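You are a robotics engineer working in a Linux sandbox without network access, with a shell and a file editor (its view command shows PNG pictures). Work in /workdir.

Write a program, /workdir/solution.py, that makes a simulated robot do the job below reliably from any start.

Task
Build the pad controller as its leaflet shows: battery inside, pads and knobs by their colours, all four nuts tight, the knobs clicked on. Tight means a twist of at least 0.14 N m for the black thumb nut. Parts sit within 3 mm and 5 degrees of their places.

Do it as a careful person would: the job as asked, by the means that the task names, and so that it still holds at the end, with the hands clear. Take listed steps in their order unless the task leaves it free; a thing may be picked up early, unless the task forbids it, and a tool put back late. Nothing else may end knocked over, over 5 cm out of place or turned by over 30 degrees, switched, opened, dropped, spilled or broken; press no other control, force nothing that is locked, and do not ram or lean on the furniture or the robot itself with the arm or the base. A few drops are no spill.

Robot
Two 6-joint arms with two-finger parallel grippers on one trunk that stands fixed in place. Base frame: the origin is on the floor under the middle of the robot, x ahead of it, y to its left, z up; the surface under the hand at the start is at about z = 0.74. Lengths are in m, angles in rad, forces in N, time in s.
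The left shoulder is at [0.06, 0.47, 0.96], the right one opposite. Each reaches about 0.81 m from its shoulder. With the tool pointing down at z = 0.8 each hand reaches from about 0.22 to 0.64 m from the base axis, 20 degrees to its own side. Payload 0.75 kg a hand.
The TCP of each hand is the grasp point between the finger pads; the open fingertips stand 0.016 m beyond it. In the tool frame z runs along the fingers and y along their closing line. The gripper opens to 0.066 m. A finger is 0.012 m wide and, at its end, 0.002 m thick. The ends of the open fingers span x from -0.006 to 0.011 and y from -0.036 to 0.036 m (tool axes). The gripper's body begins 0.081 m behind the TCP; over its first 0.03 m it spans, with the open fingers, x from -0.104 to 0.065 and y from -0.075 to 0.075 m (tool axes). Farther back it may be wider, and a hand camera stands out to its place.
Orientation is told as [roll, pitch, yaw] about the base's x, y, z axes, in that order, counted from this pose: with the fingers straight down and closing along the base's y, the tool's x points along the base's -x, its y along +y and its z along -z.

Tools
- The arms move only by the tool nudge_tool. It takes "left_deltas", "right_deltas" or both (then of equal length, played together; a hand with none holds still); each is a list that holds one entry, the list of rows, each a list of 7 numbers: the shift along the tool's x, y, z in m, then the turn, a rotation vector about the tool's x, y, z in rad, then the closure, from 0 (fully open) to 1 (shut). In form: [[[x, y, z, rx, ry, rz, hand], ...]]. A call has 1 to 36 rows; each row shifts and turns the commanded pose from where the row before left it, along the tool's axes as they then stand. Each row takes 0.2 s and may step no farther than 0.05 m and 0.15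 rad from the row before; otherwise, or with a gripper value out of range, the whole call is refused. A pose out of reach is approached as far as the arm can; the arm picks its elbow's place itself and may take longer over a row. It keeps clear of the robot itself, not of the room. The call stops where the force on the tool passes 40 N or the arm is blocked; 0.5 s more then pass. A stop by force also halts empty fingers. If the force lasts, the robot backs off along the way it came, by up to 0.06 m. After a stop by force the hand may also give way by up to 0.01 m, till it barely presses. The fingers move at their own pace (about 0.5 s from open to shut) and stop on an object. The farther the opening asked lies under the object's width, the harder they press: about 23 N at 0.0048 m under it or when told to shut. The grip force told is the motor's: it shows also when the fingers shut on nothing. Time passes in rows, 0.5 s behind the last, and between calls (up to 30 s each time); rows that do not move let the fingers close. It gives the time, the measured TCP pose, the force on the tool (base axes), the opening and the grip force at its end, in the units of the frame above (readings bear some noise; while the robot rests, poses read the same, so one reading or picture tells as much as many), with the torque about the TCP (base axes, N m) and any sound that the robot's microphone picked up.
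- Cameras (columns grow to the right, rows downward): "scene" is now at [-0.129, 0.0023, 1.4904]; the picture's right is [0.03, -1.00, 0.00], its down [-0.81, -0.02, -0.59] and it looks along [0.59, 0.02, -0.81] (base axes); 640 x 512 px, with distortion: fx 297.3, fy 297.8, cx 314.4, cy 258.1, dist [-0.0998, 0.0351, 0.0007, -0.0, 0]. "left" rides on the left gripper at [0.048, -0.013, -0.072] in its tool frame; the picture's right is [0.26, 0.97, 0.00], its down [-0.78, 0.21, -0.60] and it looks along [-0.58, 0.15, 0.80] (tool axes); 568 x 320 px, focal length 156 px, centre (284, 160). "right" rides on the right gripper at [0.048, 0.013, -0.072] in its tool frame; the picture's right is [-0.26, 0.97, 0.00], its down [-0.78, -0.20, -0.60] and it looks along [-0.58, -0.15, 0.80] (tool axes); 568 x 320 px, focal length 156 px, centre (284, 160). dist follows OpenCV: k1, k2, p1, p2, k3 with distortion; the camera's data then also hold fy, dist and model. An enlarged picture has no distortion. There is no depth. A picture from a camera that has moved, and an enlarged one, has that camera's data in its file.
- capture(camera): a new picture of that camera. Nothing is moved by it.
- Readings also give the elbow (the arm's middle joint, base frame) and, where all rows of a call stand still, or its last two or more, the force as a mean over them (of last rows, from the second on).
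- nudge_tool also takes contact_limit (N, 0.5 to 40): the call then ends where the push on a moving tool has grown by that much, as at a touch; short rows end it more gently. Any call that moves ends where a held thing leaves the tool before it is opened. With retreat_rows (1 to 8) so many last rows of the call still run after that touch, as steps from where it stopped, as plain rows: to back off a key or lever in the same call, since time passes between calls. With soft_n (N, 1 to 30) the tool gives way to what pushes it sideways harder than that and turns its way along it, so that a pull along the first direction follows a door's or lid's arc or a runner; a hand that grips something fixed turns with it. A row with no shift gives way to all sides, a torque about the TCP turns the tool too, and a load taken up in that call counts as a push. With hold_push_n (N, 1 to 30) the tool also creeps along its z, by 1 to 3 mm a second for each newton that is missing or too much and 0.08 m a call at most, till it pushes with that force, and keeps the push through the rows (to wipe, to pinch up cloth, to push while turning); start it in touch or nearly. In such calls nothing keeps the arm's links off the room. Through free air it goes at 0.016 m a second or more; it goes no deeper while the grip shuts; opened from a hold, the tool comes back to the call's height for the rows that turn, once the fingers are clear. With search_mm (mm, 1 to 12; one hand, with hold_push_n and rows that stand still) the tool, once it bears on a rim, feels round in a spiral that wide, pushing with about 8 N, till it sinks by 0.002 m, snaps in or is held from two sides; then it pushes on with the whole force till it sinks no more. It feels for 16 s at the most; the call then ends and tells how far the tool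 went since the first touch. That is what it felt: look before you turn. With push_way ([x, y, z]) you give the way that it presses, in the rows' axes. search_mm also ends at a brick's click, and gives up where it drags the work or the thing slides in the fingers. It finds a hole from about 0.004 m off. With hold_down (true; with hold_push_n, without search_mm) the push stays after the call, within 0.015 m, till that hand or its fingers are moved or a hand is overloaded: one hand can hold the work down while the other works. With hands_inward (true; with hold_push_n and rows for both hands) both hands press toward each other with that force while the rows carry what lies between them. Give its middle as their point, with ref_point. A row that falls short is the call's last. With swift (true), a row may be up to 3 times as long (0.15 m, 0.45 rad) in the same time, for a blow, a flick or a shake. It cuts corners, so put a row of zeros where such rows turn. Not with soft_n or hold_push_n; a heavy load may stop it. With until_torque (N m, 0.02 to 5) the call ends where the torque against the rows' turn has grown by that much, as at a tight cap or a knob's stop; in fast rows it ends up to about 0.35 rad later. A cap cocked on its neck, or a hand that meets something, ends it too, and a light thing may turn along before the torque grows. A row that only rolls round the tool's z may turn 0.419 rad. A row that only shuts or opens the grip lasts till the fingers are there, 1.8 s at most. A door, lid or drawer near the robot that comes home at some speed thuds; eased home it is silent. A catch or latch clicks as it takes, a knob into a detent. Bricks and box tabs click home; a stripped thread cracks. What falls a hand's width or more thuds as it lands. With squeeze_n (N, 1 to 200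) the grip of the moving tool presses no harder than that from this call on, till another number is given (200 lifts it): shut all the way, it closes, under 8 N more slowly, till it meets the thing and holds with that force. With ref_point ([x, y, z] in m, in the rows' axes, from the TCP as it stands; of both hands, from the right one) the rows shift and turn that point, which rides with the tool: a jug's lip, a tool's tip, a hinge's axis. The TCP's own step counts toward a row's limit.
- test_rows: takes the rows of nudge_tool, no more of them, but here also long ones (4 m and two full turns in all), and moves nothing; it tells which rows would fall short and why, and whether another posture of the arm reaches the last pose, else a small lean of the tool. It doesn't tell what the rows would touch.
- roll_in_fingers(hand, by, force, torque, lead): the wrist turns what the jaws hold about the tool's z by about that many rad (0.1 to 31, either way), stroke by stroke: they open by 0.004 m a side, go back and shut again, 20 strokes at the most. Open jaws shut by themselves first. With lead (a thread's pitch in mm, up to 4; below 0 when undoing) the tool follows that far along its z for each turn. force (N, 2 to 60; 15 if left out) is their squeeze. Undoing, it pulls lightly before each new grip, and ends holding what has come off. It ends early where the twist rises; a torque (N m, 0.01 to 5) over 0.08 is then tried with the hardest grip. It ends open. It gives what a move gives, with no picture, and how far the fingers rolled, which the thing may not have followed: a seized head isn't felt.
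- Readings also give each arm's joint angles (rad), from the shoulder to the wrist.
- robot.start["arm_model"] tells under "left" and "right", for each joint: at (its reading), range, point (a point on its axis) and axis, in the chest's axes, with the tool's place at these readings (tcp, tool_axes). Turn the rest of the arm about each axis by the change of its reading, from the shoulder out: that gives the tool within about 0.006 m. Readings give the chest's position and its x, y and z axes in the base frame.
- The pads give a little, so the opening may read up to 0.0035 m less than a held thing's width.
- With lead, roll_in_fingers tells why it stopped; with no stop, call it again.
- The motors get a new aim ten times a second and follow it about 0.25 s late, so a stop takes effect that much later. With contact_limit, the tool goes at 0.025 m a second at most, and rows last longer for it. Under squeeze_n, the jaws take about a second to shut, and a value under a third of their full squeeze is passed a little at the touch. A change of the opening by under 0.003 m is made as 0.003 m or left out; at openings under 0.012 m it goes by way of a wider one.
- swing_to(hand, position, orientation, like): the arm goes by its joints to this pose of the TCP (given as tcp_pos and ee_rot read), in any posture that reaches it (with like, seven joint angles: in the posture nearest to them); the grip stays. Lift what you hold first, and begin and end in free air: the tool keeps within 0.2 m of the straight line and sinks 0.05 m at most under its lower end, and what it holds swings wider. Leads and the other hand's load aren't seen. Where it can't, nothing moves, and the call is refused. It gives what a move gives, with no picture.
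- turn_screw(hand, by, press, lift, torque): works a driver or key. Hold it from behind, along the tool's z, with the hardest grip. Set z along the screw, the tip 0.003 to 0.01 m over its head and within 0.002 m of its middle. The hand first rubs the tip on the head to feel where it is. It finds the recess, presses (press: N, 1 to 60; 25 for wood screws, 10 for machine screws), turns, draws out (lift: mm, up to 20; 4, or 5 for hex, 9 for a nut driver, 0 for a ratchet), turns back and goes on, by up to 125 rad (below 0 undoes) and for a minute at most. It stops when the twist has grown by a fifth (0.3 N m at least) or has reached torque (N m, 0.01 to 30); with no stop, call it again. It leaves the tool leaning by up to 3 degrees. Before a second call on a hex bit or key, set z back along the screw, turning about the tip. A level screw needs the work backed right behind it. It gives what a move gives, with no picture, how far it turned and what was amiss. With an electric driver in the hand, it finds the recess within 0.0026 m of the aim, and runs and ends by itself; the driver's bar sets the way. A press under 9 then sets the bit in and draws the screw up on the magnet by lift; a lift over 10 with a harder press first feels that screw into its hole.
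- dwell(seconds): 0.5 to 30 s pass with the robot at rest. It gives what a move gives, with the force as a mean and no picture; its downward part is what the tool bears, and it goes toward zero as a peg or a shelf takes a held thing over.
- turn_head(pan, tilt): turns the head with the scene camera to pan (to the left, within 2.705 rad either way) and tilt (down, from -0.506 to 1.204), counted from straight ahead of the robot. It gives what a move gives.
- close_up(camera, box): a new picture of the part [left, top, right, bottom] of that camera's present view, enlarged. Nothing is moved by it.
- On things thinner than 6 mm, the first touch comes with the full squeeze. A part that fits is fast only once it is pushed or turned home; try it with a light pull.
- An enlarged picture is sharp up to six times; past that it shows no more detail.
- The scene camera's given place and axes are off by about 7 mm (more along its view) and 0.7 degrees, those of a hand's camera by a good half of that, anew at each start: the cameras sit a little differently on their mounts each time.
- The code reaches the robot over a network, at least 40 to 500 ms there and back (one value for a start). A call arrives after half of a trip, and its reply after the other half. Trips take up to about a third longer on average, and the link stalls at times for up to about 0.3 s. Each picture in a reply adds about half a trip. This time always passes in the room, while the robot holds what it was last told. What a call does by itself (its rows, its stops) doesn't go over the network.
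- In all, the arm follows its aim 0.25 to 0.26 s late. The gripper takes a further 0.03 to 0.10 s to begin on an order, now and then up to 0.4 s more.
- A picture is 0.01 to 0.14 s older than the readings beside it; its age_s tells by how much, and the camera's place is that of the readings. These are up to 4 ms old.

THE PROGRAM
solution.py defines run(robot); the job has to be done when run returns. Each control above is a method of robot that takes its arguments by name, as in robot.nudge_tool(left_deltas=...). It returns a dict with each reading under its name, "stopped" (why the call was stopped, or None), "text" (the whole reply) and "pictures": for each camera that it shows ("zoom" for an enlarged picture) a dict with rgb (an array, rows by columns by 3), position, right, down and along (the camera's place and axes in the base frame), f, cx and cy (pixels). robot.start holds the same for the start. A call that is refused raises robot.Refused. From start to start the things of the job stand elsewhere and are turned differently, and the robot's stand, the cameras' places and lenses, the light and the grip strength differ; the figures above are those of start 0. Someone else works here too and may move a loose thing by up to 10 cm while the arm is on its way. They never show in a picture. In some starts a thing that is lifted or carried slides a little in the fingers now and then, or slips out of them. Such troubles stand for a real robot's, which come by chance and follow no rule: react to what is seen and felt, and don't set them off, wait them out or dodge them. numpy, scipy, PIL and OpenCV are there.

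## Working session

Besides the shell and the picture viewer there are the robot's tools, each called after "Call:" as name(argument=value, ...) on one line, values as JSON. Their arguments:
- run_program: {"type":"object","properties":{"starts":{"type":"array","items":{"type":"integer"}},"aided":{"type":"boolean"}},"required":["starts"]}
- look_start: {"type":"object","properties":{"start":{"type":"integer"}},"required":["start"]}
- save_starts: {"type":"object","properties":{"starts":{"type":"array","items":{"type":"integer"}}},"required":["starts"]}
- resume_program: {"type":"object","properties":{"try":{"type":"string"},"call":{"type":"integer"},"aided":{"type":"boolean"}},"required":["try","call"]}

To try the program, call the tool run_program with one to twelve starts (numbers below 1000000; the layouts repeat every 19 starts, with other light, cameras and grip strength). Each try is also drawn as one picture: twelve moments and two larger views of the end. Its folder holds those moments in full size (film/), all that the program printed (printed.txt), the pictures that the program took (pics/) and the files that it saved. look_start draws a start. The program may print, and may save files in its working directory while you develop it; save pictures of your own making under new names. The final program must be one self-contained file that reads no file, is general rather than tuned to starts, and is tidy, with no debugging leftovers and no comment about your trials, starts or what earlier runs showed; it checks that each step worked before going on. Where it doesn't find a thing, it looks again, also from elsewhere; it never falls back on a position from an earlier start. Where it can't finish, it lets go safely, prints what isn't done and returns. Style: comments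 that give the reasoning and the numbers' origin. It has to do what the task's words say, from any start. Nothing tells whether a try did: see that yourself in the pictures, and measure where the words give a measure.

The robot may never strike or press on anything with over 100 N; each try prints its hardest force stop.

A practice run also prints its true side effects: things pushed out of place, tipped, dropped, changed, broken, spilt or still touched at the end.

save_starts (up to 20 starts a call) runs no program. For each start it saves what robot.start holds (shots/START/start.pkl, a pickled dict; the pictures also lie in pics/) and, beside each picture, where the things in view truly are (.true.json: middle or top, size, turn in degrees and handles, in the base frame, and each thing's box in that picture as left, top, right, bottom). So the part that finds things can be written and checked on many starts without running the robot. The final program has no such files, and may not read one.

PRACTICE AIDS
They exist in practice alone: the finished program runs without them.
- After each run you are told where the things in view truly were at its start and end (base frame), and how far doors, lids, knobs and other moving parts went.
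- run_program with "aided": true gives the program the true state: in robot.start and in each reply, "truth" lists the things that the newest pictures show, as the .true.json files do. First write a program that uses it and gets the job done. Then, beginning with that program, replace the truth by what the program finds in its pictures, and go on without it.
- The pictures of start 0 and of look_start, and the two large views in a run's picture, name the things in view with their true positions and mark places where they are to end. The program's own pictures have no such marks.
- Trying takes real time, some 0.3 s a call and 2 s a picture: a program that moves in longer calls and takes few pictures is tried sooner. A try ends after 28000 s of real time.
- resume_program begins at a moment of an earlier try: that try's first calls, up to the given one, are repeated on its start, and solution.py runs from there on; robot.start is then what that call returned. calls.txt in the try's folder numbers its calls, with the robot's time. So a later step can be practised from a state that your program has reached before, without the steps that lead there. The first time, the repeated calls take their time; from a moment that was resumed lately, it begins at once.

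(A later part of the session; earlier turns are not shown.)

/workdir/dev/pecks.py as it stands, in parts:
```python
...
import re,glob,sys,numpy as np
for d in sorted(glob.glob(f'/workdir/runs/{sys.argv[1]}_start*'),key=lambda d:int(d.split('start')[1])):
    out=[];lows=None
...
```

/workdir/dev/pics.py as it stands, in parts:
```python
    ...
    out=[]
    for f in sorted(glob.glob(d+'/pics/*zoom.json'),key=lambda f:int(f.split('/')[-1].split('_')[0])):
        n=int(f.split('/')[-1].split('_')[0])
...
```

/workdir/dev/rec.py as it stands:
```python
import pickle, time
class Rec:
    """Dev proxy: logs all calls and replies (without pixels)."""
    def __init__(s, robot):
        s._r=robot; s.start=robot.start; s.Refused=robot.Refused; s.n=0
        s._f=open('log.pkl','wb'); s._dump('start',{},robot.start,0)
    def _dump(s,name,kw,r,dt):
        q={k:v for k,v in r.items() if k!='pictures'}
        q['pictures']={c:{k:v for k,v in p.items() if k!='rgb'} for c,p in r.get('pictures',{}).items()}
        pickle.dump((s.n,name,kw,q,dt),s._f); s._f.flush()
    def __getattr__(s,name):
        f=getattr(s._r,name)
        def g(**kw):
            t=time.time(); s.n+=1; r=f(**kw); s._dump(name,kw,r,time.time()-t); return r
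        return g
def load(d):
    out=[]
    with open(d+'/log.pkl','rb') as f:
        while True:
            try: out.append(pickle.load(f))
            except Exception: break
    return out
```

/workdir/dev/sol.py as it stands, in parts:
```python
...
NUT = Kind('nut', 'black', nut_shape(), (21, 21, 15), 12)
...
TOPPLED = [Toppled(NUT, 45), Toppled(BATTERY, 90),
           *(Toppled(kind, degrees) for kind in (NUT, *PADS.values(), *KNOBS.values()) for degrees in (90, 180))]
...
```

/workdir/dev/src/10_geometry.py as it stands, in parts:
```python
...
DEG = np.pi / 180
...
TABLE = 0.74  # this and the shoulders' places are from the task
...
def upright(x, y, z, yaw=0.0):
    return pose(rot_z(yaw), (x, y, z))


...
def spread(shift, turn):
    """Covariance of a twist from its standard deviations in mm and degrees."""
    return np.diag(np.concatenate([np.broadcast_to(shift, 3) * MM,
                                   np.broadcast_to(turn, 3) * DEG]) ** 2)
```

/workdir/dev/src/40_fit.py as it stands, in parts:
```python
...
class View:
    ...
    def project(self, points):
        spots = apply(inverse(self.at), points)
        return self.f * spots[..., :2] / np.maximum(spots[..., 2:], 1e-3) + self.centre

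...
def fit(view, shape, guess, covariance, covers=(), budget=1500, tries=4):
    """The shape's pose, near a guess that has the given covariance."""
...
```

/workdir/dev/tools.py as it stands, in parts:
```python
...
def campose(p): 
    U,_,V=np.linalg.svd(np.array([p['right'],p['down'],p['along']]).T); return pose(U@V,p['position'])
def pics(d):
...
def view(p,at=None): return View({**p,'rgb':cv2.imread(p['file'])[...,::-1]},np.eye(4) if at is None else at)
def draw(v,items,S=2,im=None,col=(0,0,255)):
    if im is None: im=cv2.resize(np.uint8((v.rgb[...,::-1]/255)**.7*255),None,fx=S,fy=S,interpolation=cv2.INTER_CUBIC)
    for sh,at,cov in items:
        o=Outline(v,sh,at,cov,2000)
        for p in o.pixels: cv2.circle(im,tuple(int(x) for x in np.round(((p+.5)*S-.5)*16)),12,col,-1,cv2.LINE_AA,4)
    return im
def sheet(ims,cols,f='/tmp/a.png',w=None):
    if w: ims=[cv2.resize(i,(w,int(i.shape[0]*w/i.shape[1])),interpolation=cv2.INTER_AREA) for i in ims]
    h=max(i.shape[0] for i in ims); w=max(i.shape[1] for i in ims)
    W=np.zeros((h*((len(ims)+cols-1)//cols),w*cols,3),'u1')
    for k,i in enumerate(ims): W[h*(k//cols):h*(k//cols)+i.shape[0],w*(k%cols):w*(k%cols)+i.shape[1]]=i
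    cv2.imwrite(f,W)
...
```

View /workdir/keep/232a.png

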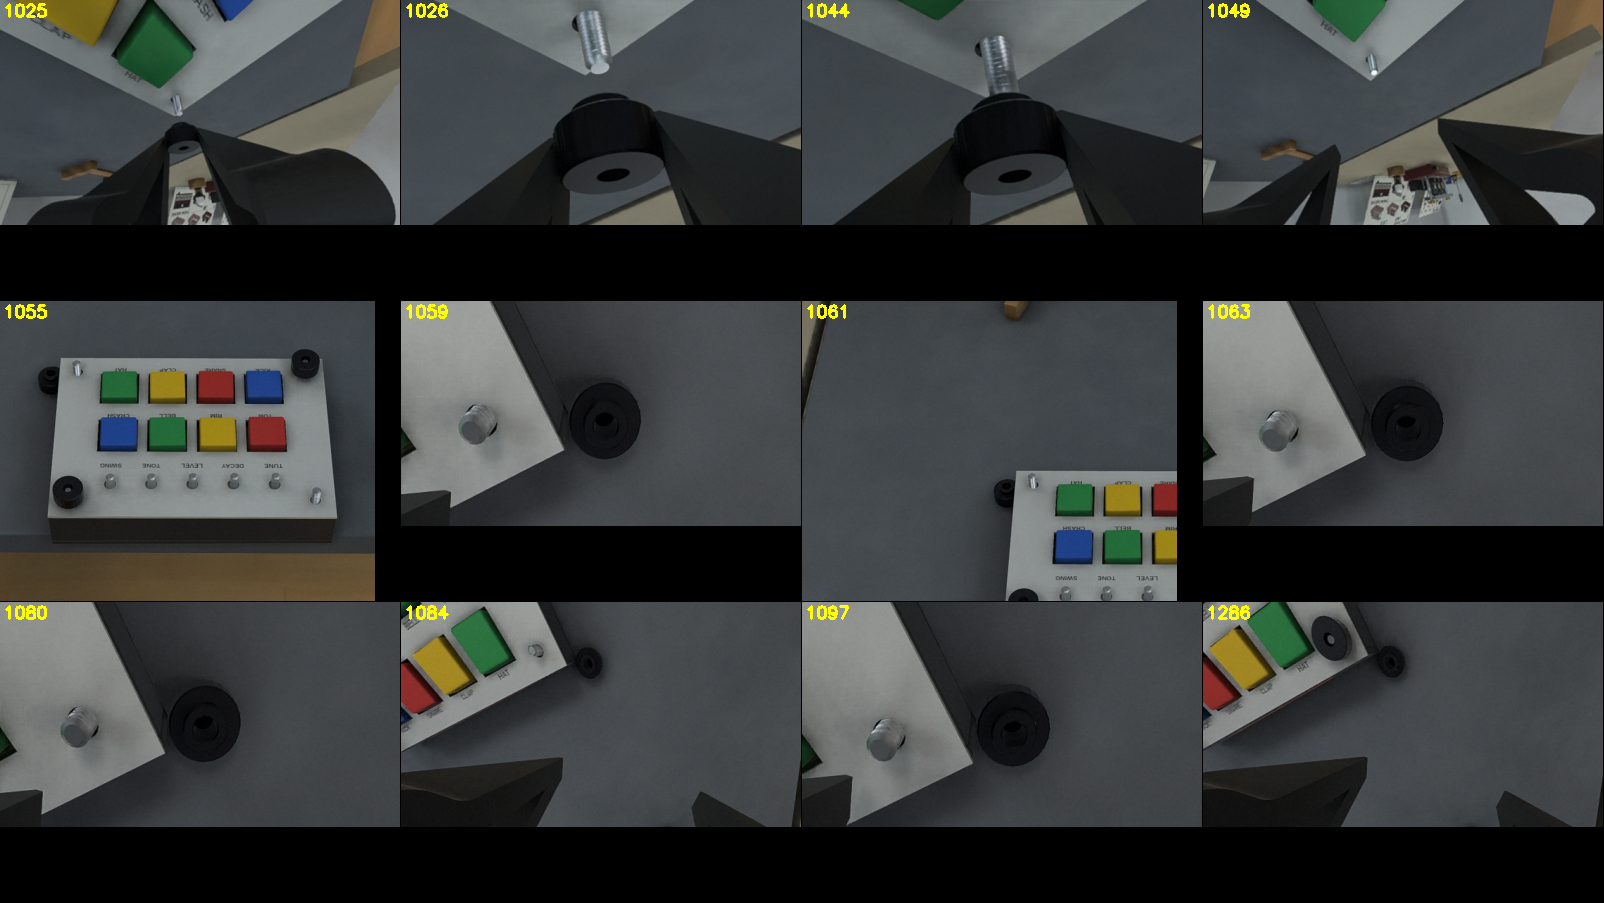

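```bash
cd /workdir && cat > dev/ends.py <<'E'
"""ends.py RUN : the last head close-up of each start -> /tmp/a.png"""
import sys,glob,json,cv2,numpy as np
ims=[]
for d in sorted(glob.glob(f'/workdir/runs/{sys.argv[1]}_start*')):
    fs=sorted(glob.glob(d+'/pics/*zoom.json'),key=lambda f:int(f.split('/')[-1].split('_')[0]))
    f=[f for f in fs if json.load(open(f))['position'][2]>1.4][-1]
    im=cv2.imread(f[:-4]+'png'); im=np.uint8((im/255)**.75*255); s=min(400/im.shape[1],320/im.shape[0])
    im=cv2.resize(im,None,fx=s,fy=s,interpolation=cv2.INTER_AREA); c=np.zeros((321,401,3),'u1'); c[:im.shape[0],:im.shape[1]]=im
    cv2.putText(c,d.split('start')[1]+' #'+f.split('/')[-1].split('_')[0],(3,18),0,.6,(0,255,255),2); ims.append(c)
while len(ims)%4: ims.append(ims[0]*0)
cv2.imwrite('/tmp/a.png',np.vstack([np.hstack(ims[i:i+4]) for i in range(0,len(ims),4)]))
E
python dev/ends.py 045 && cp /tmp/a.png keep/ends045.png; for s in 218 219 221; do tail -7 runs/045_start$s/calls.txt | tr '\n' ';'; ls runs/045_start$s/pics | sort -n | tail -2 | tr '\n' ' '; ls runs/045_start$s/pics | wc -l; done; cat dev/tools.py | head -60
```

```text
1499 1707.5 s nudge_tool;1500 1709.5 s nudge_tool;1501 1709.6 s close_up;1502 1709.8 s close_up;1503 1710.0 s close_up;1504 1710.4 s close_up;1505 1710.8 s close_up;1568_zoom.json 1568_zoom.png 640
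1424 1806.4 s nudge_tool;1425 1810.2 s nudge_tool;1426 1810.4 s close_up;1427 1810.8 s close_up;1428 1811.1 s close_up;1429 1811.7 s close_up;1430 1812.2 s close_up;1495_zoom.json 1495_zoom.png 620
1592 1932.5 s nudge_tool;1593 1934.4 s nudge_tool;1594 1934.6 s close_up;1595 1934.9 s close_up;1596 1935.1 s close_up;1597 1935.6 s close_up;1598 1936.1 s close_up;1664_zoom.json 1664_zoom.png 698
import sys,glob,json,os
os.environ['OPENBLAS_NUM_THREADS']='1'
sys.path.insert(0,'/workdir/dev')
from sol import *
from rec import load
np.set_printoptions(precision=2,suppress=True,linewidth=200)
def campose(p): 
    U,_,V=np.linalg.svd(np.array([p['right'],p['down'],p['along']]).T); return pose(U@V,p['position'])
def pics(d):
    """list of (call no, name, kw, reply, picture dict with file)"""
    L=load(d); fs=sorted([f for f in glob.glob(d+'/pics/*.png') if not os.path.basename(f).startswith('000')],key=lambda f:int(os.path.basename(f).split('_')[0]))
    out=[]; last=L[0][3]
    for n,name,kw,r,dt in L[1:]:
        if 'left_joint angles' in r: last=r
        if name in('capture','close_up'):
            p=dict(list(r['pictures'].values())[0]); p['file']=fs[len(out)]; out.append((n,name,kw,{**last,**r},p))
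    return out
def view(p,at=None): return View({**p,'rgb':cv2.imread(p['file'])[...,::-1]},np.eye(4) if at is None else at)
def draw(v,items,S=2,im=None,col=(0,0,255)):
    if im is None: im=cv2.resize(np.uint8((v.rgb[...,::-1]/255)**.7*255),None,fx=S,fy=S,interpolation=cv2.INTER_CUBIC)
    for sh,at,cov in items:
        o=Outline(v,sh,at,cov,2000)
        for p in o.pixels: cv2.circle(im,tuple(int(x) for x in np.round(((p+.5)*S-.5)*16)),12,col,-1,cv2.LINE_AA,4)
    return im
def sheet(ims,cols,f='/tmp/a.png',w=None):
    if w: ims=[cv2.resize(i,(w,int(i.shape[0]*w/i.shape[1])),interpolation=cv2.INTER_AREA) for i in ims]
    h=max(i.shape[0] for i in ims); w=max(i.shape[1] for i in ims)
    W=np.zeros((h*((len(ims)+cols-1)//cols),w*cols,3),'u1')
    for k,i in enumerate(ims): W[h*(k//cols):h*(k//cols)+i.shape[0],w*(k%cols):w*(k%cols)+i.shape[1]]=i
    cv2.imwrite(f,W)
def tool(r,h):
    a=r[h+'_ee_rot']; return pose(rot_z(a[2])@rot_y(a[1])@rot_x(a[0])@np.diag([-1.,1,-1]),r[h+'_tcp_pos'])
U6=np.r_[[MM]*3,[DEG]*3]
def bundle(groups,names,D,widths=(4,3,2,1.5,1,1,.8),pri=2.0):
    """groups: list of dict(at, guess, cov, views=[(view, builder(D), covers)]); refines D[names] and at."""
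    for w in widths:
        H=np.eye(len(names))/pri**2; g=np.zeros(len(names)); back=[]; cache={}
        for G in groups:
            A=[];B=[];r=[];W=[]
            for v,b,cov in G['views']:
                if b not in cache: cache[b]=[b(D)]+[b({**D,n:D[n]+1e-3}) for n in names]
                S=cache[b]; o=Outline(v,S[0],G['at'],cov,1500)
                if o.count<8: continue
                J=[]
                for s in S[1:]:
                    o2=Outline(v,s,G['at'],cov,1500)
                    j=dot(o2.pixels-o.pixels,o.normals)/1e-3 if o2.count==o.count else np.zeros(o.count)
                    J.append(np.where(abs(j)<100,j,0))
                i,off,rat=o.candidates(v,int(2*w+2))
                vo=rat**2*np.exp(-.5*(off/w)**2); sh=vo/(np.bincount(i,vo,o.count)[i]+.15)*o.weights[i]
                A.append(np.einsum('ni,nij->nj',o.normals,o.flow)[i]);B.append(np.array(J).T[i]);r.append(off);W.append(sh/w**2)
            if not A: back.append(None); continue
            A,B,r,W=map(np.concatenate,(A,B,r,W)); P=np.linalg.inv(G['cov'])
            Haa=A.T@(A*W[:,None])+P; Hab=A.T@(B*W[:,None]); ga=A.T@(W*r)+P@twist_between(G['at'],G['guess'])
            H+=B.T@(B*W[:,None])-Hab.T@np.linalg.solve(Haa,Hab); g+=B.T@(W*r)-Hab.T@np.linalg.solve(Haa,ga); back.append((Haa,Hab,ga))
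        d=np.linalg.solve(H,g)
        for n,x in zip(names,d): D[n]+=x
        for G,b in zip(groups,back):
            if b: G['at']=moved(G['at'],np.linalg.solve(b[0],b[2]-b[1]@d))
    print({n:(round(float(D[n]),2),round(float(s),2)) for n,s in zip(names,np.sqrt(np.diag(np.linalg.inv(H))))})
```

View /workdir/keep/ends045.png

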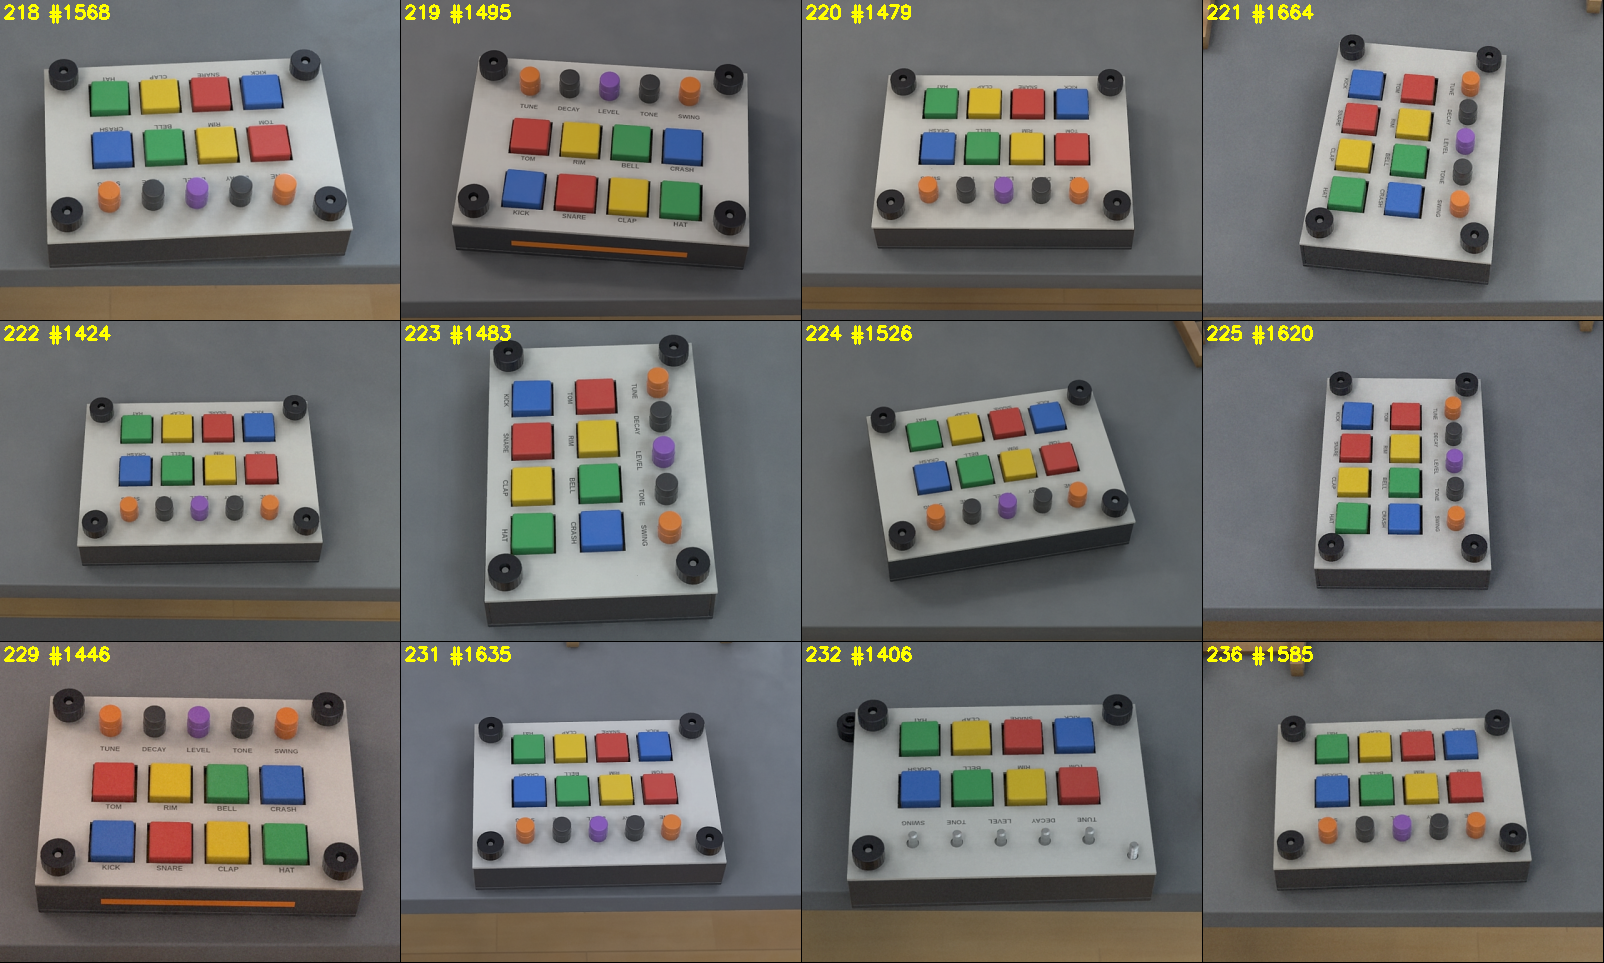

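```bash
cd /workdir && cat dev/src/40_fit.py; sed -n 143,175p dev/src/30_parts.py
```

```text
# ---------------------------------------------------------------------------------------------
# Finding a shape's pose in a picture by laying its edges on the picture's edges.
# ---------------------------------------------------------------------------------------------

class Camera:
    def __init__(self, robot, name, reply):
        self.robot, self.name = robot, name
        data = reply['pictures'][name]
        self.f, self.centre = data['f'], np.array([data['cx'], data['cy']])
        self.size = np.array(np.shape(data['rgb'])[1::-1])
        self.barrel = data.get('dist', (0, 0))[:2]
        left, _, right = np.linalg.svd(np.array([data['right'], data['down'], data['along']]).T)
        self.start_pose = pose(left @ right, data['position'])

    def view(self, at, points):
        """An enlarged picture that frames the points, from the camera at the pose `at`."""
        spots = apply(inverse(at), points)
        flat = spots[:, :2] / np.maximum(spots[:, 2:], 0.01)
        square = np.minimum(dot(flat, flat), 2)[:, None]
        pixels = self.f * flat * (1 + self.barrel[0] * square + self.barrel[1] * square ** 2) + self.centre
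        low, high = np.clip([pixels.min(0), pixels.max(0)], 0, self.size)
        half = self.size * np.clip(((high - low) / self.size).max(), 1 / 6, 0.95) / 2
        middle = np.clip((low + high) / 2, half, self.size - half)
        box = np.concatenate([middle - half, middle + half]).round(2)
        return View(self.robot.close_up(camera=self.name, box=box.tolist())['pictures']['zoom'], at)


class View:
    """An enlarged picture, which is a plain pinhole picture, and its camera's pose."""

    def __init__(self, picture, at):
        self.rgb = np.asarray(picture['rgb'], np.float32)
        self.f = picture['f']
        self.centre = np.array([picture['cx'], picture['cy']]) - 0.5  # to pixel indices
        self.size = np.array(self.rgb.shape[1::-1])
        self.at = at

    def project(self, points):
        spots = apply(inverse(self.at), points)
        return self.f * spots[..., :2] / np.maximum(spots[..., 2:], 1e-3) + self.centre

    def contains(self, pixels, border=3):
        return ((pixels > border) & (pixels < self.size - 1 - border)).all(-1)

    def sample(self, pixels, image=None):
        return cv2.remap(self.rgb if image is None else image, pixels.astype(np.float32), None,
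                         cv2.INTER_LINEAR, borderMode=cv2.BORDER_REPLICATE)


class Outline:
    """The edge samples of a shape that a view should show, at most `most` of them.

    `covers` lists (shape, pose, margin) of other things that may be in the way.
    """

    def __init__(self, view, shape, at, covers=(), most=400):
        eye = (inverse(at) @ view.at)[:3, 3]
        e = shape.edges
        sight = unit(eye - e[:, :3])
        front, other = dot(e[:, 6:9], sight), dot(e[:, 9:12], sight)
        printed = e[:, 18] == PRINTED
        rim = np.where(printed, front > 0.15, (front > 0) != (other > 0))
        fold = (e[:, 18] == SHARP) & (front > 0.1) & (other > 0.1) & (e[:, 20] > 0)
        keep = np.flatnonzero((rim | fold) & view.contains(view.project(apply(at, e[:, :3]))))
        stride = 1 + len(keep) // (4 * most)
        keep = keep[::stride]
        e, sight, rim, printed, front = e[keep], sight[keep], rim[keep], printed[keep], front[keep]
        bulge = unit(e[:, 9:12] + e[:, 6:9] * ~printed[:, None])
        outward = unit(cross(e[:, 3:6], sight))
        outward *= np.sign(dot(outward, np.where(rim[:, None], bulge, e[:, 9:12] - e[:, 6:9])))[:, None]
        # The light comes from above: a level face is brighter than a wall, the more so on black plastic.
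        step = (e[:, 12:15] - e[:, 15:18]) * rim[:, None]
        step[:, 0] += (e[:, 8] > 0.9) * (front > 0) * ~printed * np.where(rim & (e[:, 12] > 3.7), 0.1, 0.6)
        step[:, 0] *= 0.6
        points = e[:, :3] + e[:, 19:20] * np.where(rim[:, None], outward, bulge)
        # An edge seen nearly end-on has no direction in the picture.
        seen = ~shape.hides(points, eye, -0.25 * MM) & (np.abs(dot(e[:, 3:6], sight)) < 0.97)
        for cover, cover_at, margin in covers:
            to_cover = inverse(cover_at)
            seen[seen] = ~cover.hides(apply(to_cover @ at, points[seen]), (to_cover @ view.at)[:3, 3], margin)
        pick = np.flatnonzero(seen)
        self.length = len(pick) * stride * shape.spacing * MM
        if len(pick) > most:
            pick = pick[np.linspace(0, len(pick) - 1, most).astype(int)]
        e, rim, points, outward, step = e[pick], rim[pick], points[pick], outward[pick], step[pick]
        self.count = len(pick)
        self.pixels = view.project(apply(at, points))
        at = inverse(view.at) @ at
        spots = apply(at, points)
        self.normals = unit((outward @ at[:3, :3].T)[:, :2])
        slope = (at[None, :2, :3] - (spots[:, :2] / spots[:, 2:])[:, :, None] * at[2, :3])
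        slope *= (view.f / spots[:, 2])[:, None, None]
        self.flow = np.concatenate([slope, cross(points[:, None], slope)], 2)  # pixels per twist
        self.scale = view.f / np.median(spots[:, 2]) if self.count else 1.0  # pixels per metre
        self.weights = np.where(rim, 1.0, e[:, 20])
        self.signed = norm(step) > 0.3
        self.step = unit(step).astype(np.float32)
        self.tinted = (norm(e[:, 13:15]) > 0.3) & (e[:, 18] != PRINTED)
        self.hue = unit(e[:, 13:15]).astype(np.float32)

    def rate(self, inside, outside, which=slice(None)):
        """0 to 1: how well two tones pass for the two sides of each edge sample."""
        step = (inside - outside) * np.float32([0.6, 1, 1])
        size = dot(step, step)
        agree = np.clip(1.5 * dot(step, self.step[which]) / np.sqrt(size + 1e-6), 0, 1)
        # 0.05 in tone is about twice the grain of the cameras.
        score = size / (size + 0.05 ** 2) * np.where(self.signed[which], 0.25 + 0.75 * agree, 0.8)
        tint = inside[..., 1:]
        hued = np.clip(5 * (dot(tint, self.hue[which]) / np.sqrt(dot(tint, tint) + 0.02) - 0.65), 0.1, 1)
        return score * np.where(self.tinted[which], hued, 1)

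    def rate_shifts(self, view, twists, step):
        """The mean rating after each of many small twists, judged at a grain of `step` pixels."""
        shifts = (twists @ self.flow.reshape(-1, 6).T).reshape(len(twists), -1, 2).astype(np.float32)
        shrink = max(1.0, step / 2)
        small = cv2.resize(view.rgb, None, fx=1 / shrink, fy=1 / shrink, interpolation=cv2.INTER_AREA)
        tones = tone(cv2.GaussianBlur(small, (0, 0), 0.6))
        sides = [view.sample((self.pixels + side * step * self.normals + 0.5) / shrink - 0.5 + shifts / shrink,
                             tones) for side in (-0.7, 0.7)]
        contrast = norm(sides[0] - sides[1])
        return (self.rate(*sides) * contrast / (contrast + 0.25)) @ self.weights / self.weights.sum()

    def candidates(self, view, reach):
        """The picture's edges within `reach` pixels across each sample: (sample, offset, rating)."""
        steps = np.arange(-reach - 2, reach + 3)
        line = self.pixels[:, None] + steps[None, :, None] * self.normals[:, None]
        along = self.normals[:, None, ::-1] * [1, -1]
        profile = sum(view.sample(line + k * along) for k in (-1.5, 0, 1.5)) / 3
        rise = norm(profile[:, 2:] - profile[:, :-2])
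        before, here, after = rise[:, :-2], rise[:, 1:-1], rise[:, 2:]
        i, k = np.nonzero((here >= before) & (here > after) & (here > 2.5))
        before, here, after = before[i, k], here[i, k], after[i, k]
        offsets = steps[k + 2] + 0.5 * (before - after) / (before - 2 * here + after)
        return i, offsets, self.rate(tone(profile[i, k]), tone(profile[i, k + 4]), i)


class Fit:
    """A pose with the information (inverse covariance) that the picture gave about it."""

    def __init__(self, at, information=np.zeros((6, 6)), support=0.0, length=0.0, tempered=None):
        self.at = at
        self.information = information
        self.support = support  # the share of the expected edges that were found
        self.length = length  # how much edge was in view
        self.tempered = at if tempered is None else tempered  # nearer the guess where edges tell little

    @property
    def merit(self):
        """For choosing between shapes: an edge that is found counts for one, a missing one against it."""
        return (self.support - 0.6) * np.sqrt(self.length)

    def beats(self, likelier):
        """The farther a fit is turned, the more it has to gain: tilted the other way, a part looks much the same."""
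        return self.support > likelier.support + 0.08 + 0.3 * norm(twist_between(likelier.at, self.at)[3:])


def search(view, shape, at, covariance, covers, budget):
    """Rate a grid of poses over 2.5 standard deviations; give its peaks, with its step in pixels."""
    outline = Outline(view, shape, at, covers, 110)
    if outline.count < 8:
        return
    root = np.linalg.cholesky(covariance + 1e-14 * np.eye(6))
    flow = outline.flow.reshape(-1, 6) @ root
    variances, axes = np.linalg.eigh(flow.T @ flow / outline.count)
    pixels = np.sqrt(np.maximum(variances, 1e-9))
    step = 2.0
    while np.prod(2 * np.round(2.5 * pixels / step) + 1) > 2 * budget:
        step *= 1.12
    ranges = [np.arange(-n, n + 1) * step / p for n, p in zip(np.round(2.5 * pixels / step), pixels)]
    grid = np.stack(np.meshgrid(*ranges), -1).reshape(-1, 6)
    grid = grid[np.argsort(norm(grid))[:budget]]
    twists = grid @ axes.T @ root.T
    scores = outline.rate_shifts(view, twists, step) * (1 - 0.012 * dot(grid, grid))
    while scores.max() >= 0:
        best = scores.argmax()
        yield moved(at, twists[best]), step
        scores[norm((grid - grid[best]) * pixels) < 1.5 * step] = -1


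def fit(view, shape, guess, covariance, covers=(), budget=1500, tries=4):
    """The shape's pose, near a guess that has the given covariance."""
    best = Fit(guess)
    for at, step in itertools.islice(search(view, shape, guess, covariance, covers, budget), tries):
        found = refine(view, shape, at, step, guess, covariance, covers)
        if found.support > best.support + 0.03:
            best = found
        if best.support > 0.9:
            break
    return best


def refine(view, shape, at, step, guess, covariance, covers):
    prior = np.linalg.inv(covariance + 1e-14 * np.eye(6))
    width = max(step, 2.0)
    for _ in range(7):
        outline = Outline(view, shape, at, covers)
        if outline.count < 8:
            return Fit(guess)
        i, offsets, ratings = outline.candidates(view, int(1.5 * width + 2))
        slope = np.einsum('ni,nij->nj', outline.normals, outline.flow)[i]
        pull = prior @ twist_between(at, guess)
        twist = np.zeros(6)
        # Each sample shares its vote among the edges near it, within a narrowing window.
        for sigma in np.geomspace(width, max(0.6, width / 3), 5):
            miss = offsets - slope @ twist
            votes = ratings ** 2 * np.exp(-0.5 * (miss / sigma) ** 2)
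            shares = votes / (np.bincount(i, votes, outline.count)[i] + 0.15) * outline.weights[i]
            information = slope.T @ (slope * shares[:, None]) / sigma ** 2
            twist = np.linalg.solve(information + prior, slope.T @ (shares * offsets) / sigma ** 2 + pull)
        at = moved(at, twist)
        if width < 2 and np.abs(slope @ twist).max(initial=0) < 0.5:
            break
        width = max(1.2, width / 2)
    found = np.zeros(outline.count)
    close = np.abs(offsets - slope @ twist) < max(1.2, 0.3 * MM * outline.scale)
    np.maximum.at(found, i[close], np.minimum(1, 1.5 * ratings[close]))
    # Whole stretches of edge, some 25 mm each, err together: by 0.3 pixels and by 0.1 mm in the model.
    trust = outline.length / 0.025 / outline.count * sigma ** 2 / (0.3 ** 2 + (0.1 * MM * outline.scale) ** 2)
    trust = min(trust, 1)
    back = np.linalg.solve(trust * information + prior, (1 - trust) * prior @ twist_between(at, guess))
    return Fit(at, information, np.average(found, weights=outline.weights), outline.length * outline.weights.mean(),
               moved(at, back))


class Estimate:
    """A Kalman filter for the small errors that decide where a camera truly is.

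    `camera` is a function from these errors to the camera's pose.
    """

    def __init__(self, deviations):
        self.value = np.zeros(len(deviations))
        self.covariance = np.diag(np.square(deviations))

    def slopes(self, camera, at):
        seen = inverse(camera(self.value)) @ at
        return np.array([twist_between(at, camera(self.value + step) @ seen)
                         for step in 1e-5 * np.eye(len(self.value))]).T / 1e-5

    def doubt(self, camera, at):
        """How far from its true pose `at` a thing may seem to be."""
        slopes = self.slopes(camera, at)
        return slopes @ self.covariance @ slopes.T

    def learn(self, camera, at, found, noise):
        """Take in that a thing, which is at `at` but for `noise`, was seen as `found`."""
        slopes = self.slopes(camera, at)
        # Neighbouring edge samples err together, so they count for a fifth only.
        total = self.doubt(camera, at) + noise + np.linalg.inv(0.2 * found.information + np.eye(6))
        miss = twist_between(at, found.at)
        if miss @ np.linalg.solve(total, miss) > 40:  # a wrong fit, or the thing has been moved
            return False
        gain = self.covariance @ slopes.T @ np.linalg.inv(total)
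        self.value = self.value - gain @ miss
        self.covariance = self.covariance - gain @ total @ gain.T
        return True
PLATE = Kind('plate', 'white', plate_shape(), (200, 144, PLATE_THICKNESS))
BATTERY = Kind('battery', 'navy', battery_shape(), (48, 26, 17))
NUT = Kind('nut', 'black', nut_shape(), (21, 21, 15), 12)
PADS = {colour: Kind('pad', colour, pad_shape(colour), (26, 26, 15), 4) for colour in set(PAD_COLOURS)}
KNOBS = {colour: Kind('knob', colour, knob_shape(colour), (15, 15, 17), 12) for colour in set(KNOB_COLOURS)}
TOPPLED = [Toppled(NUT, 45), Toppled(BATTERY, 90),
           *(Toppled(kind, degrees) for kind in (NUT, *PADS.values(), *KNOBS.values()) for degrees in (90, 180))]
```

```bash
cd /workdir && cat keep/045_start232/pics/1059_zoom.json | head -c 700; echo; python dev/pics.py 045_start221 list 900 1500 | tr '|' '\n' | grep -n -B8 -A1 " H" | tr '\n' ' ' | cut -c1-1500
```

```text
{"position": [0.4633, 0.1138, 0.8816], "right": [0.4509, 0.8925, -0.0118], "down": [0.7298, -0.361, 0.5806], "along": [0.5139, -0.2704, -0.814], "f": 597.8, "cx": 264.4, "cy": 441.2, "age_s": 0.035}
43- 1004@1239 255,-10,138  44- 1023@1266 430,351,140  45- 1031@1276 427,349,118  46- 1033@1278 301,-142,115  47- 1042@1289 301,-145,154  48- 1045@1299 319,-133,150  49- 1052@1304 320,-134,126  50- 1054@1307 466,-71,72  51: 1065@1327 H  52: 1066@1329 H  53: 1067@1329 H  54: 1068@1330 H  55: 1069@1331 H  56: 1070@1332 H  57- 1072@1334 487,-118,142  58- 1074@1336 475,-70,106  59- 1083@1346 474,-69,86  60- 1085@1347 427,-107,79  61- 1094@1356 429,-109,109  62- 1096@1358 480,-192,149  63- 1102@1372 480,-194,128  64- 1104@1374 490,-267,64  65: 1115@1389 H  66: 1116@1390 H  67: 1117@1391 H  68: 1118@1392 H  69: 1119@1395 H  70: 1120@1396 H  71- 1122@1401 427,-191,142  
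```

```bash
cd /workdir && cat > dev/raw.py <<'E'
import sys; sys.path.insert(0,'/workdir/dev')
from tools import *
def raw(d,n):
    p=json.load(open(f'{d}/pics/{n:03d}_zoom.json')); p['file']=f'{d}/pics/{n:03d}_zoom.png'
    return view(p,campose(p))
def ground(v,px,z):
    r=v.at[:3,:3]@np.append((np.array(px)-v.centre)/v.f,1); return v.at[:3,3]+r*(z-v.at[2,3])/r[2]
E
cat > /tmp/t.py <<'E'
import sys; sys.path.insert(0,'/workdir/dev')
from raw import *
d='/workdir/keep/045_start232'; ims=[]
for n,px in ((1059,(204,120)),(1080,(204,121)),(1055,(49,79)),(1061,(202,192))):
    v=raw(d,n); k=v.size[0]/(400 if n in(1059,1080) else 375)
    c=ground(v,np.array(px)*k,TABLE+.008); print(n,v.size,c)
    for kind in [NUT]+[t for t in TOPPLED if t.proper is NUT]:
        best=max((fit(v,kind.shape,upright(c[0],c[1],TABLE,y*DEG),spread([3,3,4],[2,2,8*(not kind.round)]),(),4000) for y in np.arange(0,360/kind.turns,30)),key=lambda f:f.merit)
        print('  ',kind.size,'s%.2f L%.0f m%.3f'%(best.support,best.length*1e3,best.merit),best.at[:3,3])
        if kind.round:
            im=draw(v,[(kind.shape,best.at,())],3); q=(v.project(c)*3).astype(int); r=220 if n in(1059,1080) else 110
            ims.append(cv2.resize(cv2.getRectSubPix(im,(2*r,2*r),(float(q[0]),float(q[1]))),(400,400)))
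sheet(ims,4)
E
python /tmp/t.py
```

```text
1059 [568 320] [0.49 0.11 0.75]
   [0.02 0.02 0.01] s0.73 L69 m0.034 [0.49 0.1  0.73]
   [0.02 0.02 0.02] s0.61 L108 m0.003 [0.49 0.1  0.73]
   [0.01 0.02 0.02] s0.55 L76 m-0.014 [0.49 0.1  0.74]
   [0.02 0.02 0.01] s0.80 L99 m0.064 [0.49 0.1  0.74]
1080 [568 320] [0.49 0.11 0.75]
   [0.02 0.02 0.01] s0.78 L69 m0.047 [0.49 0.11 0.73]
   [0.02 0.02 0.02] s0.66 L108 m0.018 [0.49 0.1  0.74]
   [0.01 0.02 0.02] s0.55 L75 m-0.013 [0.49 0.1  0.74]
   [0.02 0.02 0.01] s0.78 L99 m0.055 [0.49 0.11 0.74]
1055 [640 512] [0.49 0.1  0.75]
   [0.02 0.02 0.01] s0.59 L114 m-0.002 [0.49 0.1  0.74]
   [0.02 0.02 0.02] s0.57 L85 m-0.009 [0.49 0.1  0.74]
   [0.01 0.02 0.02] s0.74 L78 m0.039 [0.49 0.1  0.74]
   [0.02 0.02 0.01] s0.70 L149 m0.038 [0.49 0.1  0.74]
1061 [640 512] [0.49 0.1  0.75]
   [0.02 0.02 0.01] s0.60 L114 m-0.001 [0.49 0.1  0.74]
   [0.02 0.02 0.02] s0.59 L84 m-0.001 [0.49 0.1  0.74]
   [0.01 0.02 0.02] s0.75 L84 m0.043 [0.49 0.1  0.74]
   [0.02 0.02 0.01] s0.71 L148 m0.042 [0.49 0.1  0.74]
```

View /tmp/a.png

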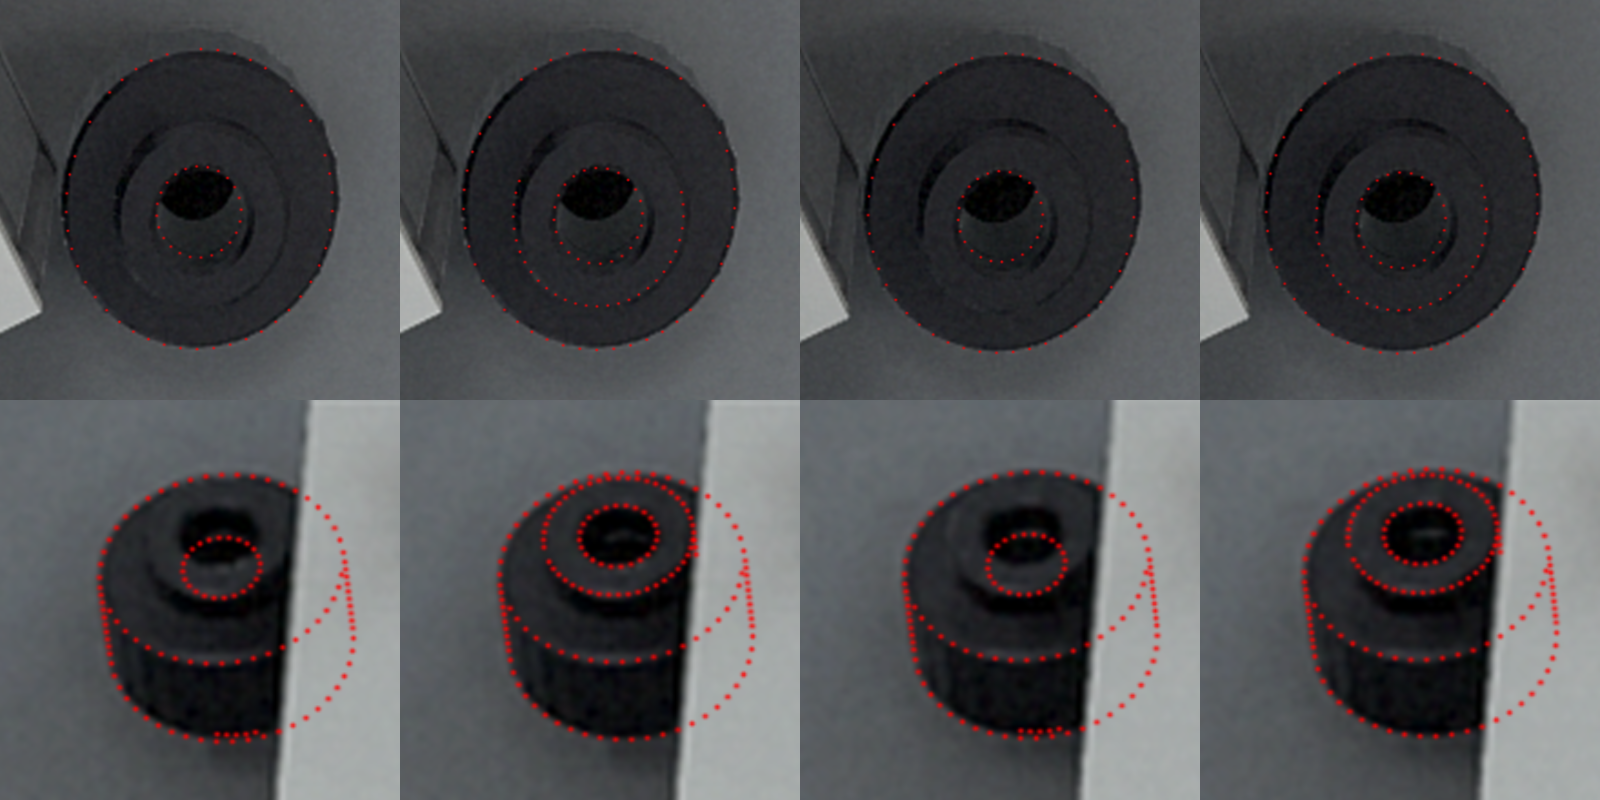

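```bash
cd /workdir && cp -r runs/045_start221 keep/ && python dev/pics.py 045_start221 list 1400 1750 | tr '|' '\n' | grep -n -B7 -A1 " H" | tr '\n' ' ' | sed 's/  */ /g' | cut -c1-1500; echo; sed -n 60,260p dev/src/60_arm.py
```

```text
41- 1346@1657 499,-61,140 42- 1357@1676 498,-61,138 43- 1358@1676 498,-61,138 44- 1373@1691 497,-64,137 45- 1374@1692 497,-64,137 46- 1399@1715 438,-22,136 47- 1400@1716 438,-22,136 48: 1415@1734 H 49: 1416@1735 H 50: 1417@1736 H 51: 1418@1737 H 52: 1419@1738 H 53- 1421@1739 270,-182,135 

        self.aim = self.joints  # where the joints would be if nothing were in the way
        self.lean = np.zeros(6)  # -1 to 1: against which side of its friction each joint is driven
        self.command = self.command_for(self.aim)

    def read(self, reply):
        roll, pitch, yaw = reply[f'{self.side}_ee_rot']
        told = pose(rot_z(yaw) @ rot_y(pitch) @ rot_x(roll) @ DOWNWARD, reply[f'{self.side}_tcp_pos'])
        self.joints = self.backward(told)  # finer than the joint readings themselves
        self.gap = reply[f'{self.side}_finger_gap']
        self.force = np.array(reply[f'{self.side}_contact_force'])
        self.torque = np.array(reply[f'{self.side}_torque'])
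        self.snaps += 'snap' in str(reply.get('heard'))
        return reply

    def forward(self, q):
        waist = rot_z(self.sign * q[0])
        forearm = waist @ rot_y(q[1] + q[2])
        hand = forearm @ rot_z(self.sign * q[3]) @ rot_y(q[4]) @ rot_z(self.sign * q[5])
        return pose(hand, self.shoulder + UPPER_ARM * (waist @ rot_y(q[1] + CRANK))[:, 2]
                    + FOREARM * forearm[:, 2] + HAND * hand[:, 2])

    def backward(self, tools):
        """The elbow-up joints for any array of tool poses; out of reach, the elbow is all but straight."""
        along = tools[..., :3, 2]
        wrist = tools[..., :3, 3] - HAND * along - self.shoulder
        outward = unit(wrist * [1, 1, 0])
        cosine = (dot(wrist, wrist) - UPPER_ARM ** 2 - FOREARM ** 2) / (2 * UPPER_ARM * FOREARM)
        bend = np.arccos(np.clip(cosine, -1, 0.995))
        lift = (np.arctan2(dot(wrist, outward), wrist[..., 2])
                - np.arctan2(FOREARM * np.sin(bend), UPPER_ARM + FOREARM * np.cos(bend)))
        forearm = outward * np.sin(lift + bend)[..., None] + UP * np.cos(lift + bend)[..., None]
        sideways = cross(UP, outward)
        return np.stack([
            self.sign * np.arctan2(outward[..., 1], outward[..., 0]), lift - CRANK, bend + CRANK,
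            self.sign * np.arctan2(dot(along, sideways), dot(along, cross(sideways, forearm))),
            np.arccos(np.clip(dot(along, forearm), -1, 1)),
            self.sign * np.arctan2(dot(tools[..., :3, 1], forearm), -dot(tools[..., :3, 0], forearm))], -1)

    def misreading(self, q, errors):
        return errors[:6] + self.load(q) * [0, errors[6], errors[7], 0, 0, 0]

    @staticmethod
    def load(q):
        """The arm's own weight on shoulder and elbow, as shares of that at full stretch."""
        load = np.zeros_like(q)
        load[..., 2] = np.sin(q[..., 1] + q[..., 2])
        load[..., 1] = 0.52 * np.sin(q[..., 1] + CRANK) + 0.48 * load[..., 2]
        return load

    def base(self, errors):
        return moved(pose(at=self.shoulder), errors[8:14]) @ pose(at=-self.shoulder)

    def tool_at(self, q, errors=None):
        errors = self.errors.value if errors is None else errors
        return self.base(errors) @ self.forward(q + self.misreading(q, errors))

    def joints_for(self, tools):
        """The joint readings at which the tool truly has these poses."""
        q = self.backward(inverse(self.base(self.errors.value)) @ tools)
        return q - self.misreading(q - self.misreading(q, self.errors.value), self.errors.value)

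    def room(self, tools):
        """How far (rad) the joints stay inside their ranges; below zero a pose is out of reach.

        The gripper's distance from the deck counts as well, with 0.2 rad for a centimetre.
        """
        q = self.joints_for(tools)
        heel = tools[..., :3, :3] @ HEEL + tools[..., :3, 3]
        clear = np.maximum(heel[..., 0] - DECK_FRONT, heel[..., 2] - DECK_TOP)
        return np.minimum(np.minimum(q - LOWEST, HIGHEST - q).min(-1), 20 * clear)

    @property
    def tool(self):
        return self.tool_at(self.joints)

    @property
    def rolled(self):
        return self.sign * self.aim[5]

    def eye_in_hand(self, errors):
        return moved(self.mount, errors[14:])

    def eye(self, errors):
        return self.tool_at(self.joints, errors) @ self.eye_in_hand(errors)

    def view(self, points):
        return self.camera.view(self.eye(self.errors.value), points)

    @property
    def cover(self):
        return hand_shape(self.gap), self.tool, 0.7 * MM

    def command_for(self, q):
        """The pose to ask for so that the joints come to rest at q.

        Each joint sags under the arm's weight and trails by its friction; both were measured by
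        driving the joints to and fro.
        """
        load = self.load(q)
        sag = load * [0, 0.025, 0.0077, 0, 0, 0]
        friction = np.abs(load) * [0, 0.018, 0.0075, 0, 0, 0] + [0.0027, 0, 0, 0.0025, 0.0033, 0.0023]
        return self.forward(q - sag + self.lean * friction)

    def follow(self, path, learn=1.0):
        """Go through a list of joint readings, one each 0.2 s.

        The share `learn` of what the joints then fall short of is added to later moves. In touch
        with something that must be none, since it would only press harder.
        """
        rows = []
        for q in path:
            # A joint that isn't to move is left in the middle of its friction, where it stays put.
            self.lean, self.aim = np.clip(0.7 * self.lean + (q - self.aim) / 0.0008, -1, 1), q
            rows += self.rows_to_aim()
        self.send(rows)
        self.aim = self.aim + learn * (self.joints - self.aim)
        self.command = self.command_for(self.aim)

    def rows_to_aim(self):
        last, self.command = self.command, self.command_for(self.aim)
        whole = twist_between(last, self.command)
        pieces = 1 + int(max(norm(whole[:3]) / 0.049, norm(whole[3:]) / 0.149))  # a row's limits
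        stops = [moved(last, whole * k / pieces) for k in range(pieces + 1)]
        return [twist_between(a, b).tolist() for a, b in zip(stops, stops[1:])]

    def send(self, rows):
        for first in range(0, len(rows), 36):
            deltas = [[[*row, self.closure] for row in rows[first:first + 36]]]
            reply = self.read(self.robot.nudge_tool(**{f'{self.side}_deltas': deltas}))
            if reply['stopped']:  # the robot then takes the measured pose for its command
                self.aim, self.lean, self.command = self.joints, np.zeros(6), self.forward(self.joints)
                raise Trouble(f"the {self.side} arm {reply['stopped'].split(';')[0]}")

    def relax(self):
        """Stop pressing, and stay here."""
        self.aim, self.lean = self.joints, np.zeros(6)
        self.send(self.rows_to_aim())

    def roll(self, angle):
        """Turn the last joint alone, which may go faster than the others."""
        count = 1 + int(abs(angle) / 0.415)
        self.aim = self.aim + [0, 0, 0, 0, 0, self.sign * angle]
        self.command = self.command @ upright(0, 0, 0, angle)
        self.send([[0, 0, 0, 0, 0, float(angle) / count]] * count)

    def push(self, force, touch):
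        """Aim so far past the joints' readings at the touch that their springs press straight down with this force."""
        heights = np.array([apply(self.tool_at(touch + step), TIP)[2] for step in 1e-5 * np.eye(7, 6)])
        torques = -force * (heights[:6] - heights[6]) / 1e-5
        self.follow(np.linspace(self.aim, touch + torques / STIFFNESS, 4)[1:], learn=0)

    def line(self, a, b, speed=0.15):
        """Joints along a straight line between two tool poses, setting off and arriving gently."""
        qa, qb = self.joints_for(a), self.joints_for(b)
        count = 1 + int(max(norm(b[:3, 3] - a[:3, 3]) / (0.2 * speed), np.abs(qb - qa)[3:].max() / 0.1))
        share = np.arange(1, count + 1)[:, None] / count
        share = (share + share * share * (3 - 2 * share)) / 2
        tools = a + share[:, None] * (b - a)
        tools[:, :3, 2] = unit(tools[:, :3, 2])
        path = self.joints_for(tools)
        path[:, 5:] = qa[5] + share * (qb[5] - qa[5])  # the roll can't pass its stop
        return list(path)

    def move(self, *goals, speed=0.15, learn=1.0):
        stops = [self.tool_at(self.aim), *goals]
        self.follow([q for a, b in zip(stops, goals) for q in self.line(a, b, speed)], learn)

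    def settle(self, goal, tolerance, points=(TIP,), least=1):
        """Go to a pose and correct until the tool's `points` are there; height matters less.

        Each move lands some 0.7 mm off by chance, so the corrections are averaged.
        """
        for count in range(1, 8):
            self.move(goal, speed=0.06, learn=max(1 / count, 0.35) if least > 1 or count > 1 else 0.7)
            miss = norm((apply(self.tool, points) - apply(goal, points)) * [1, 1, 0.3]).max()
            if miss < tolerance and count >= least:
                break
        return miss

    def open_to(self, gap):
        """Takes effect with the next move."""
        self.closure = float(np.clip(1 - gap / WIDEST, 0, 1))

    def fingers_to(self, gap):
        self.open_to(gap)
        self.send([[0] * 6])

    def learn_fingers(self):
        """Find where the camera sits from where it sees the fingers.

        Their glossy inner faces can pass for background, so two openings have to agree.
        """
        noise, fits = spread(0.1, 0.4), []
        doubt = self.errors.doubt(self.eye_in_hand, pose()) + 4 * noise
        for gap in (0.055, 0.03, 0.042):
            self.fingers_to(gap)
            view = self.camera.view(self.eye_in_hand(self.errors.value), level(rectangle(0.04, gap + 0.045), TIP[2]))
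            found = fit(view, finger_shape(self.gap), pose(), doubt, budget=20000, tries=12)
            if found.support > 0.8:
                for other in fits:
                    if norm(apply(found.at, TIP) - apply(other.at, TIP)) < 0.9 * MM:
```

```bash
cd /workdir && python dev/pics.py 045_start221 list 1100 1345 | tr '|' '\n' | tail -42 | tr '\n' ' ' | sed 's/  */ /g' | cut -c1-1200; python dev/pics.py 045_start221 4 400 1004 1023 1031 1033 1042 1045 1052 1054 1068 1072 1074 1083
```

```text
890@1100 324,-33,140 899@1108 322,-36,137 900@1109 322,-36,137 910@1120 324,-34,137 911@1121 324,-34,137 925@1134 324,-36,136 926@1135 324,-36,136 935@1142 324,-37,137 936@1143 324,-36,137 962@1166 324,-38,137 963@1167 324,-38,137 986@1214 236,-31,139 987@1219 236,-31,139 1003@1238 255,-10,138 1004@1239 255,-10,138 1023@1266 430,351,140 1031@1276 427,349,118 1033@1278 301,-142,115 1042@1289 301,-145,154 1045@1299 319,-133,150 1052@1304 320,-134,126 1054@1307 466,-71,72 1065@1327 H 1066@1329 H 1067@1329 H 1068@1330 H 1069@1331 H 1070@1332 H 1072@1334 487,-118,142 1074@1336 475,-70,106 
```

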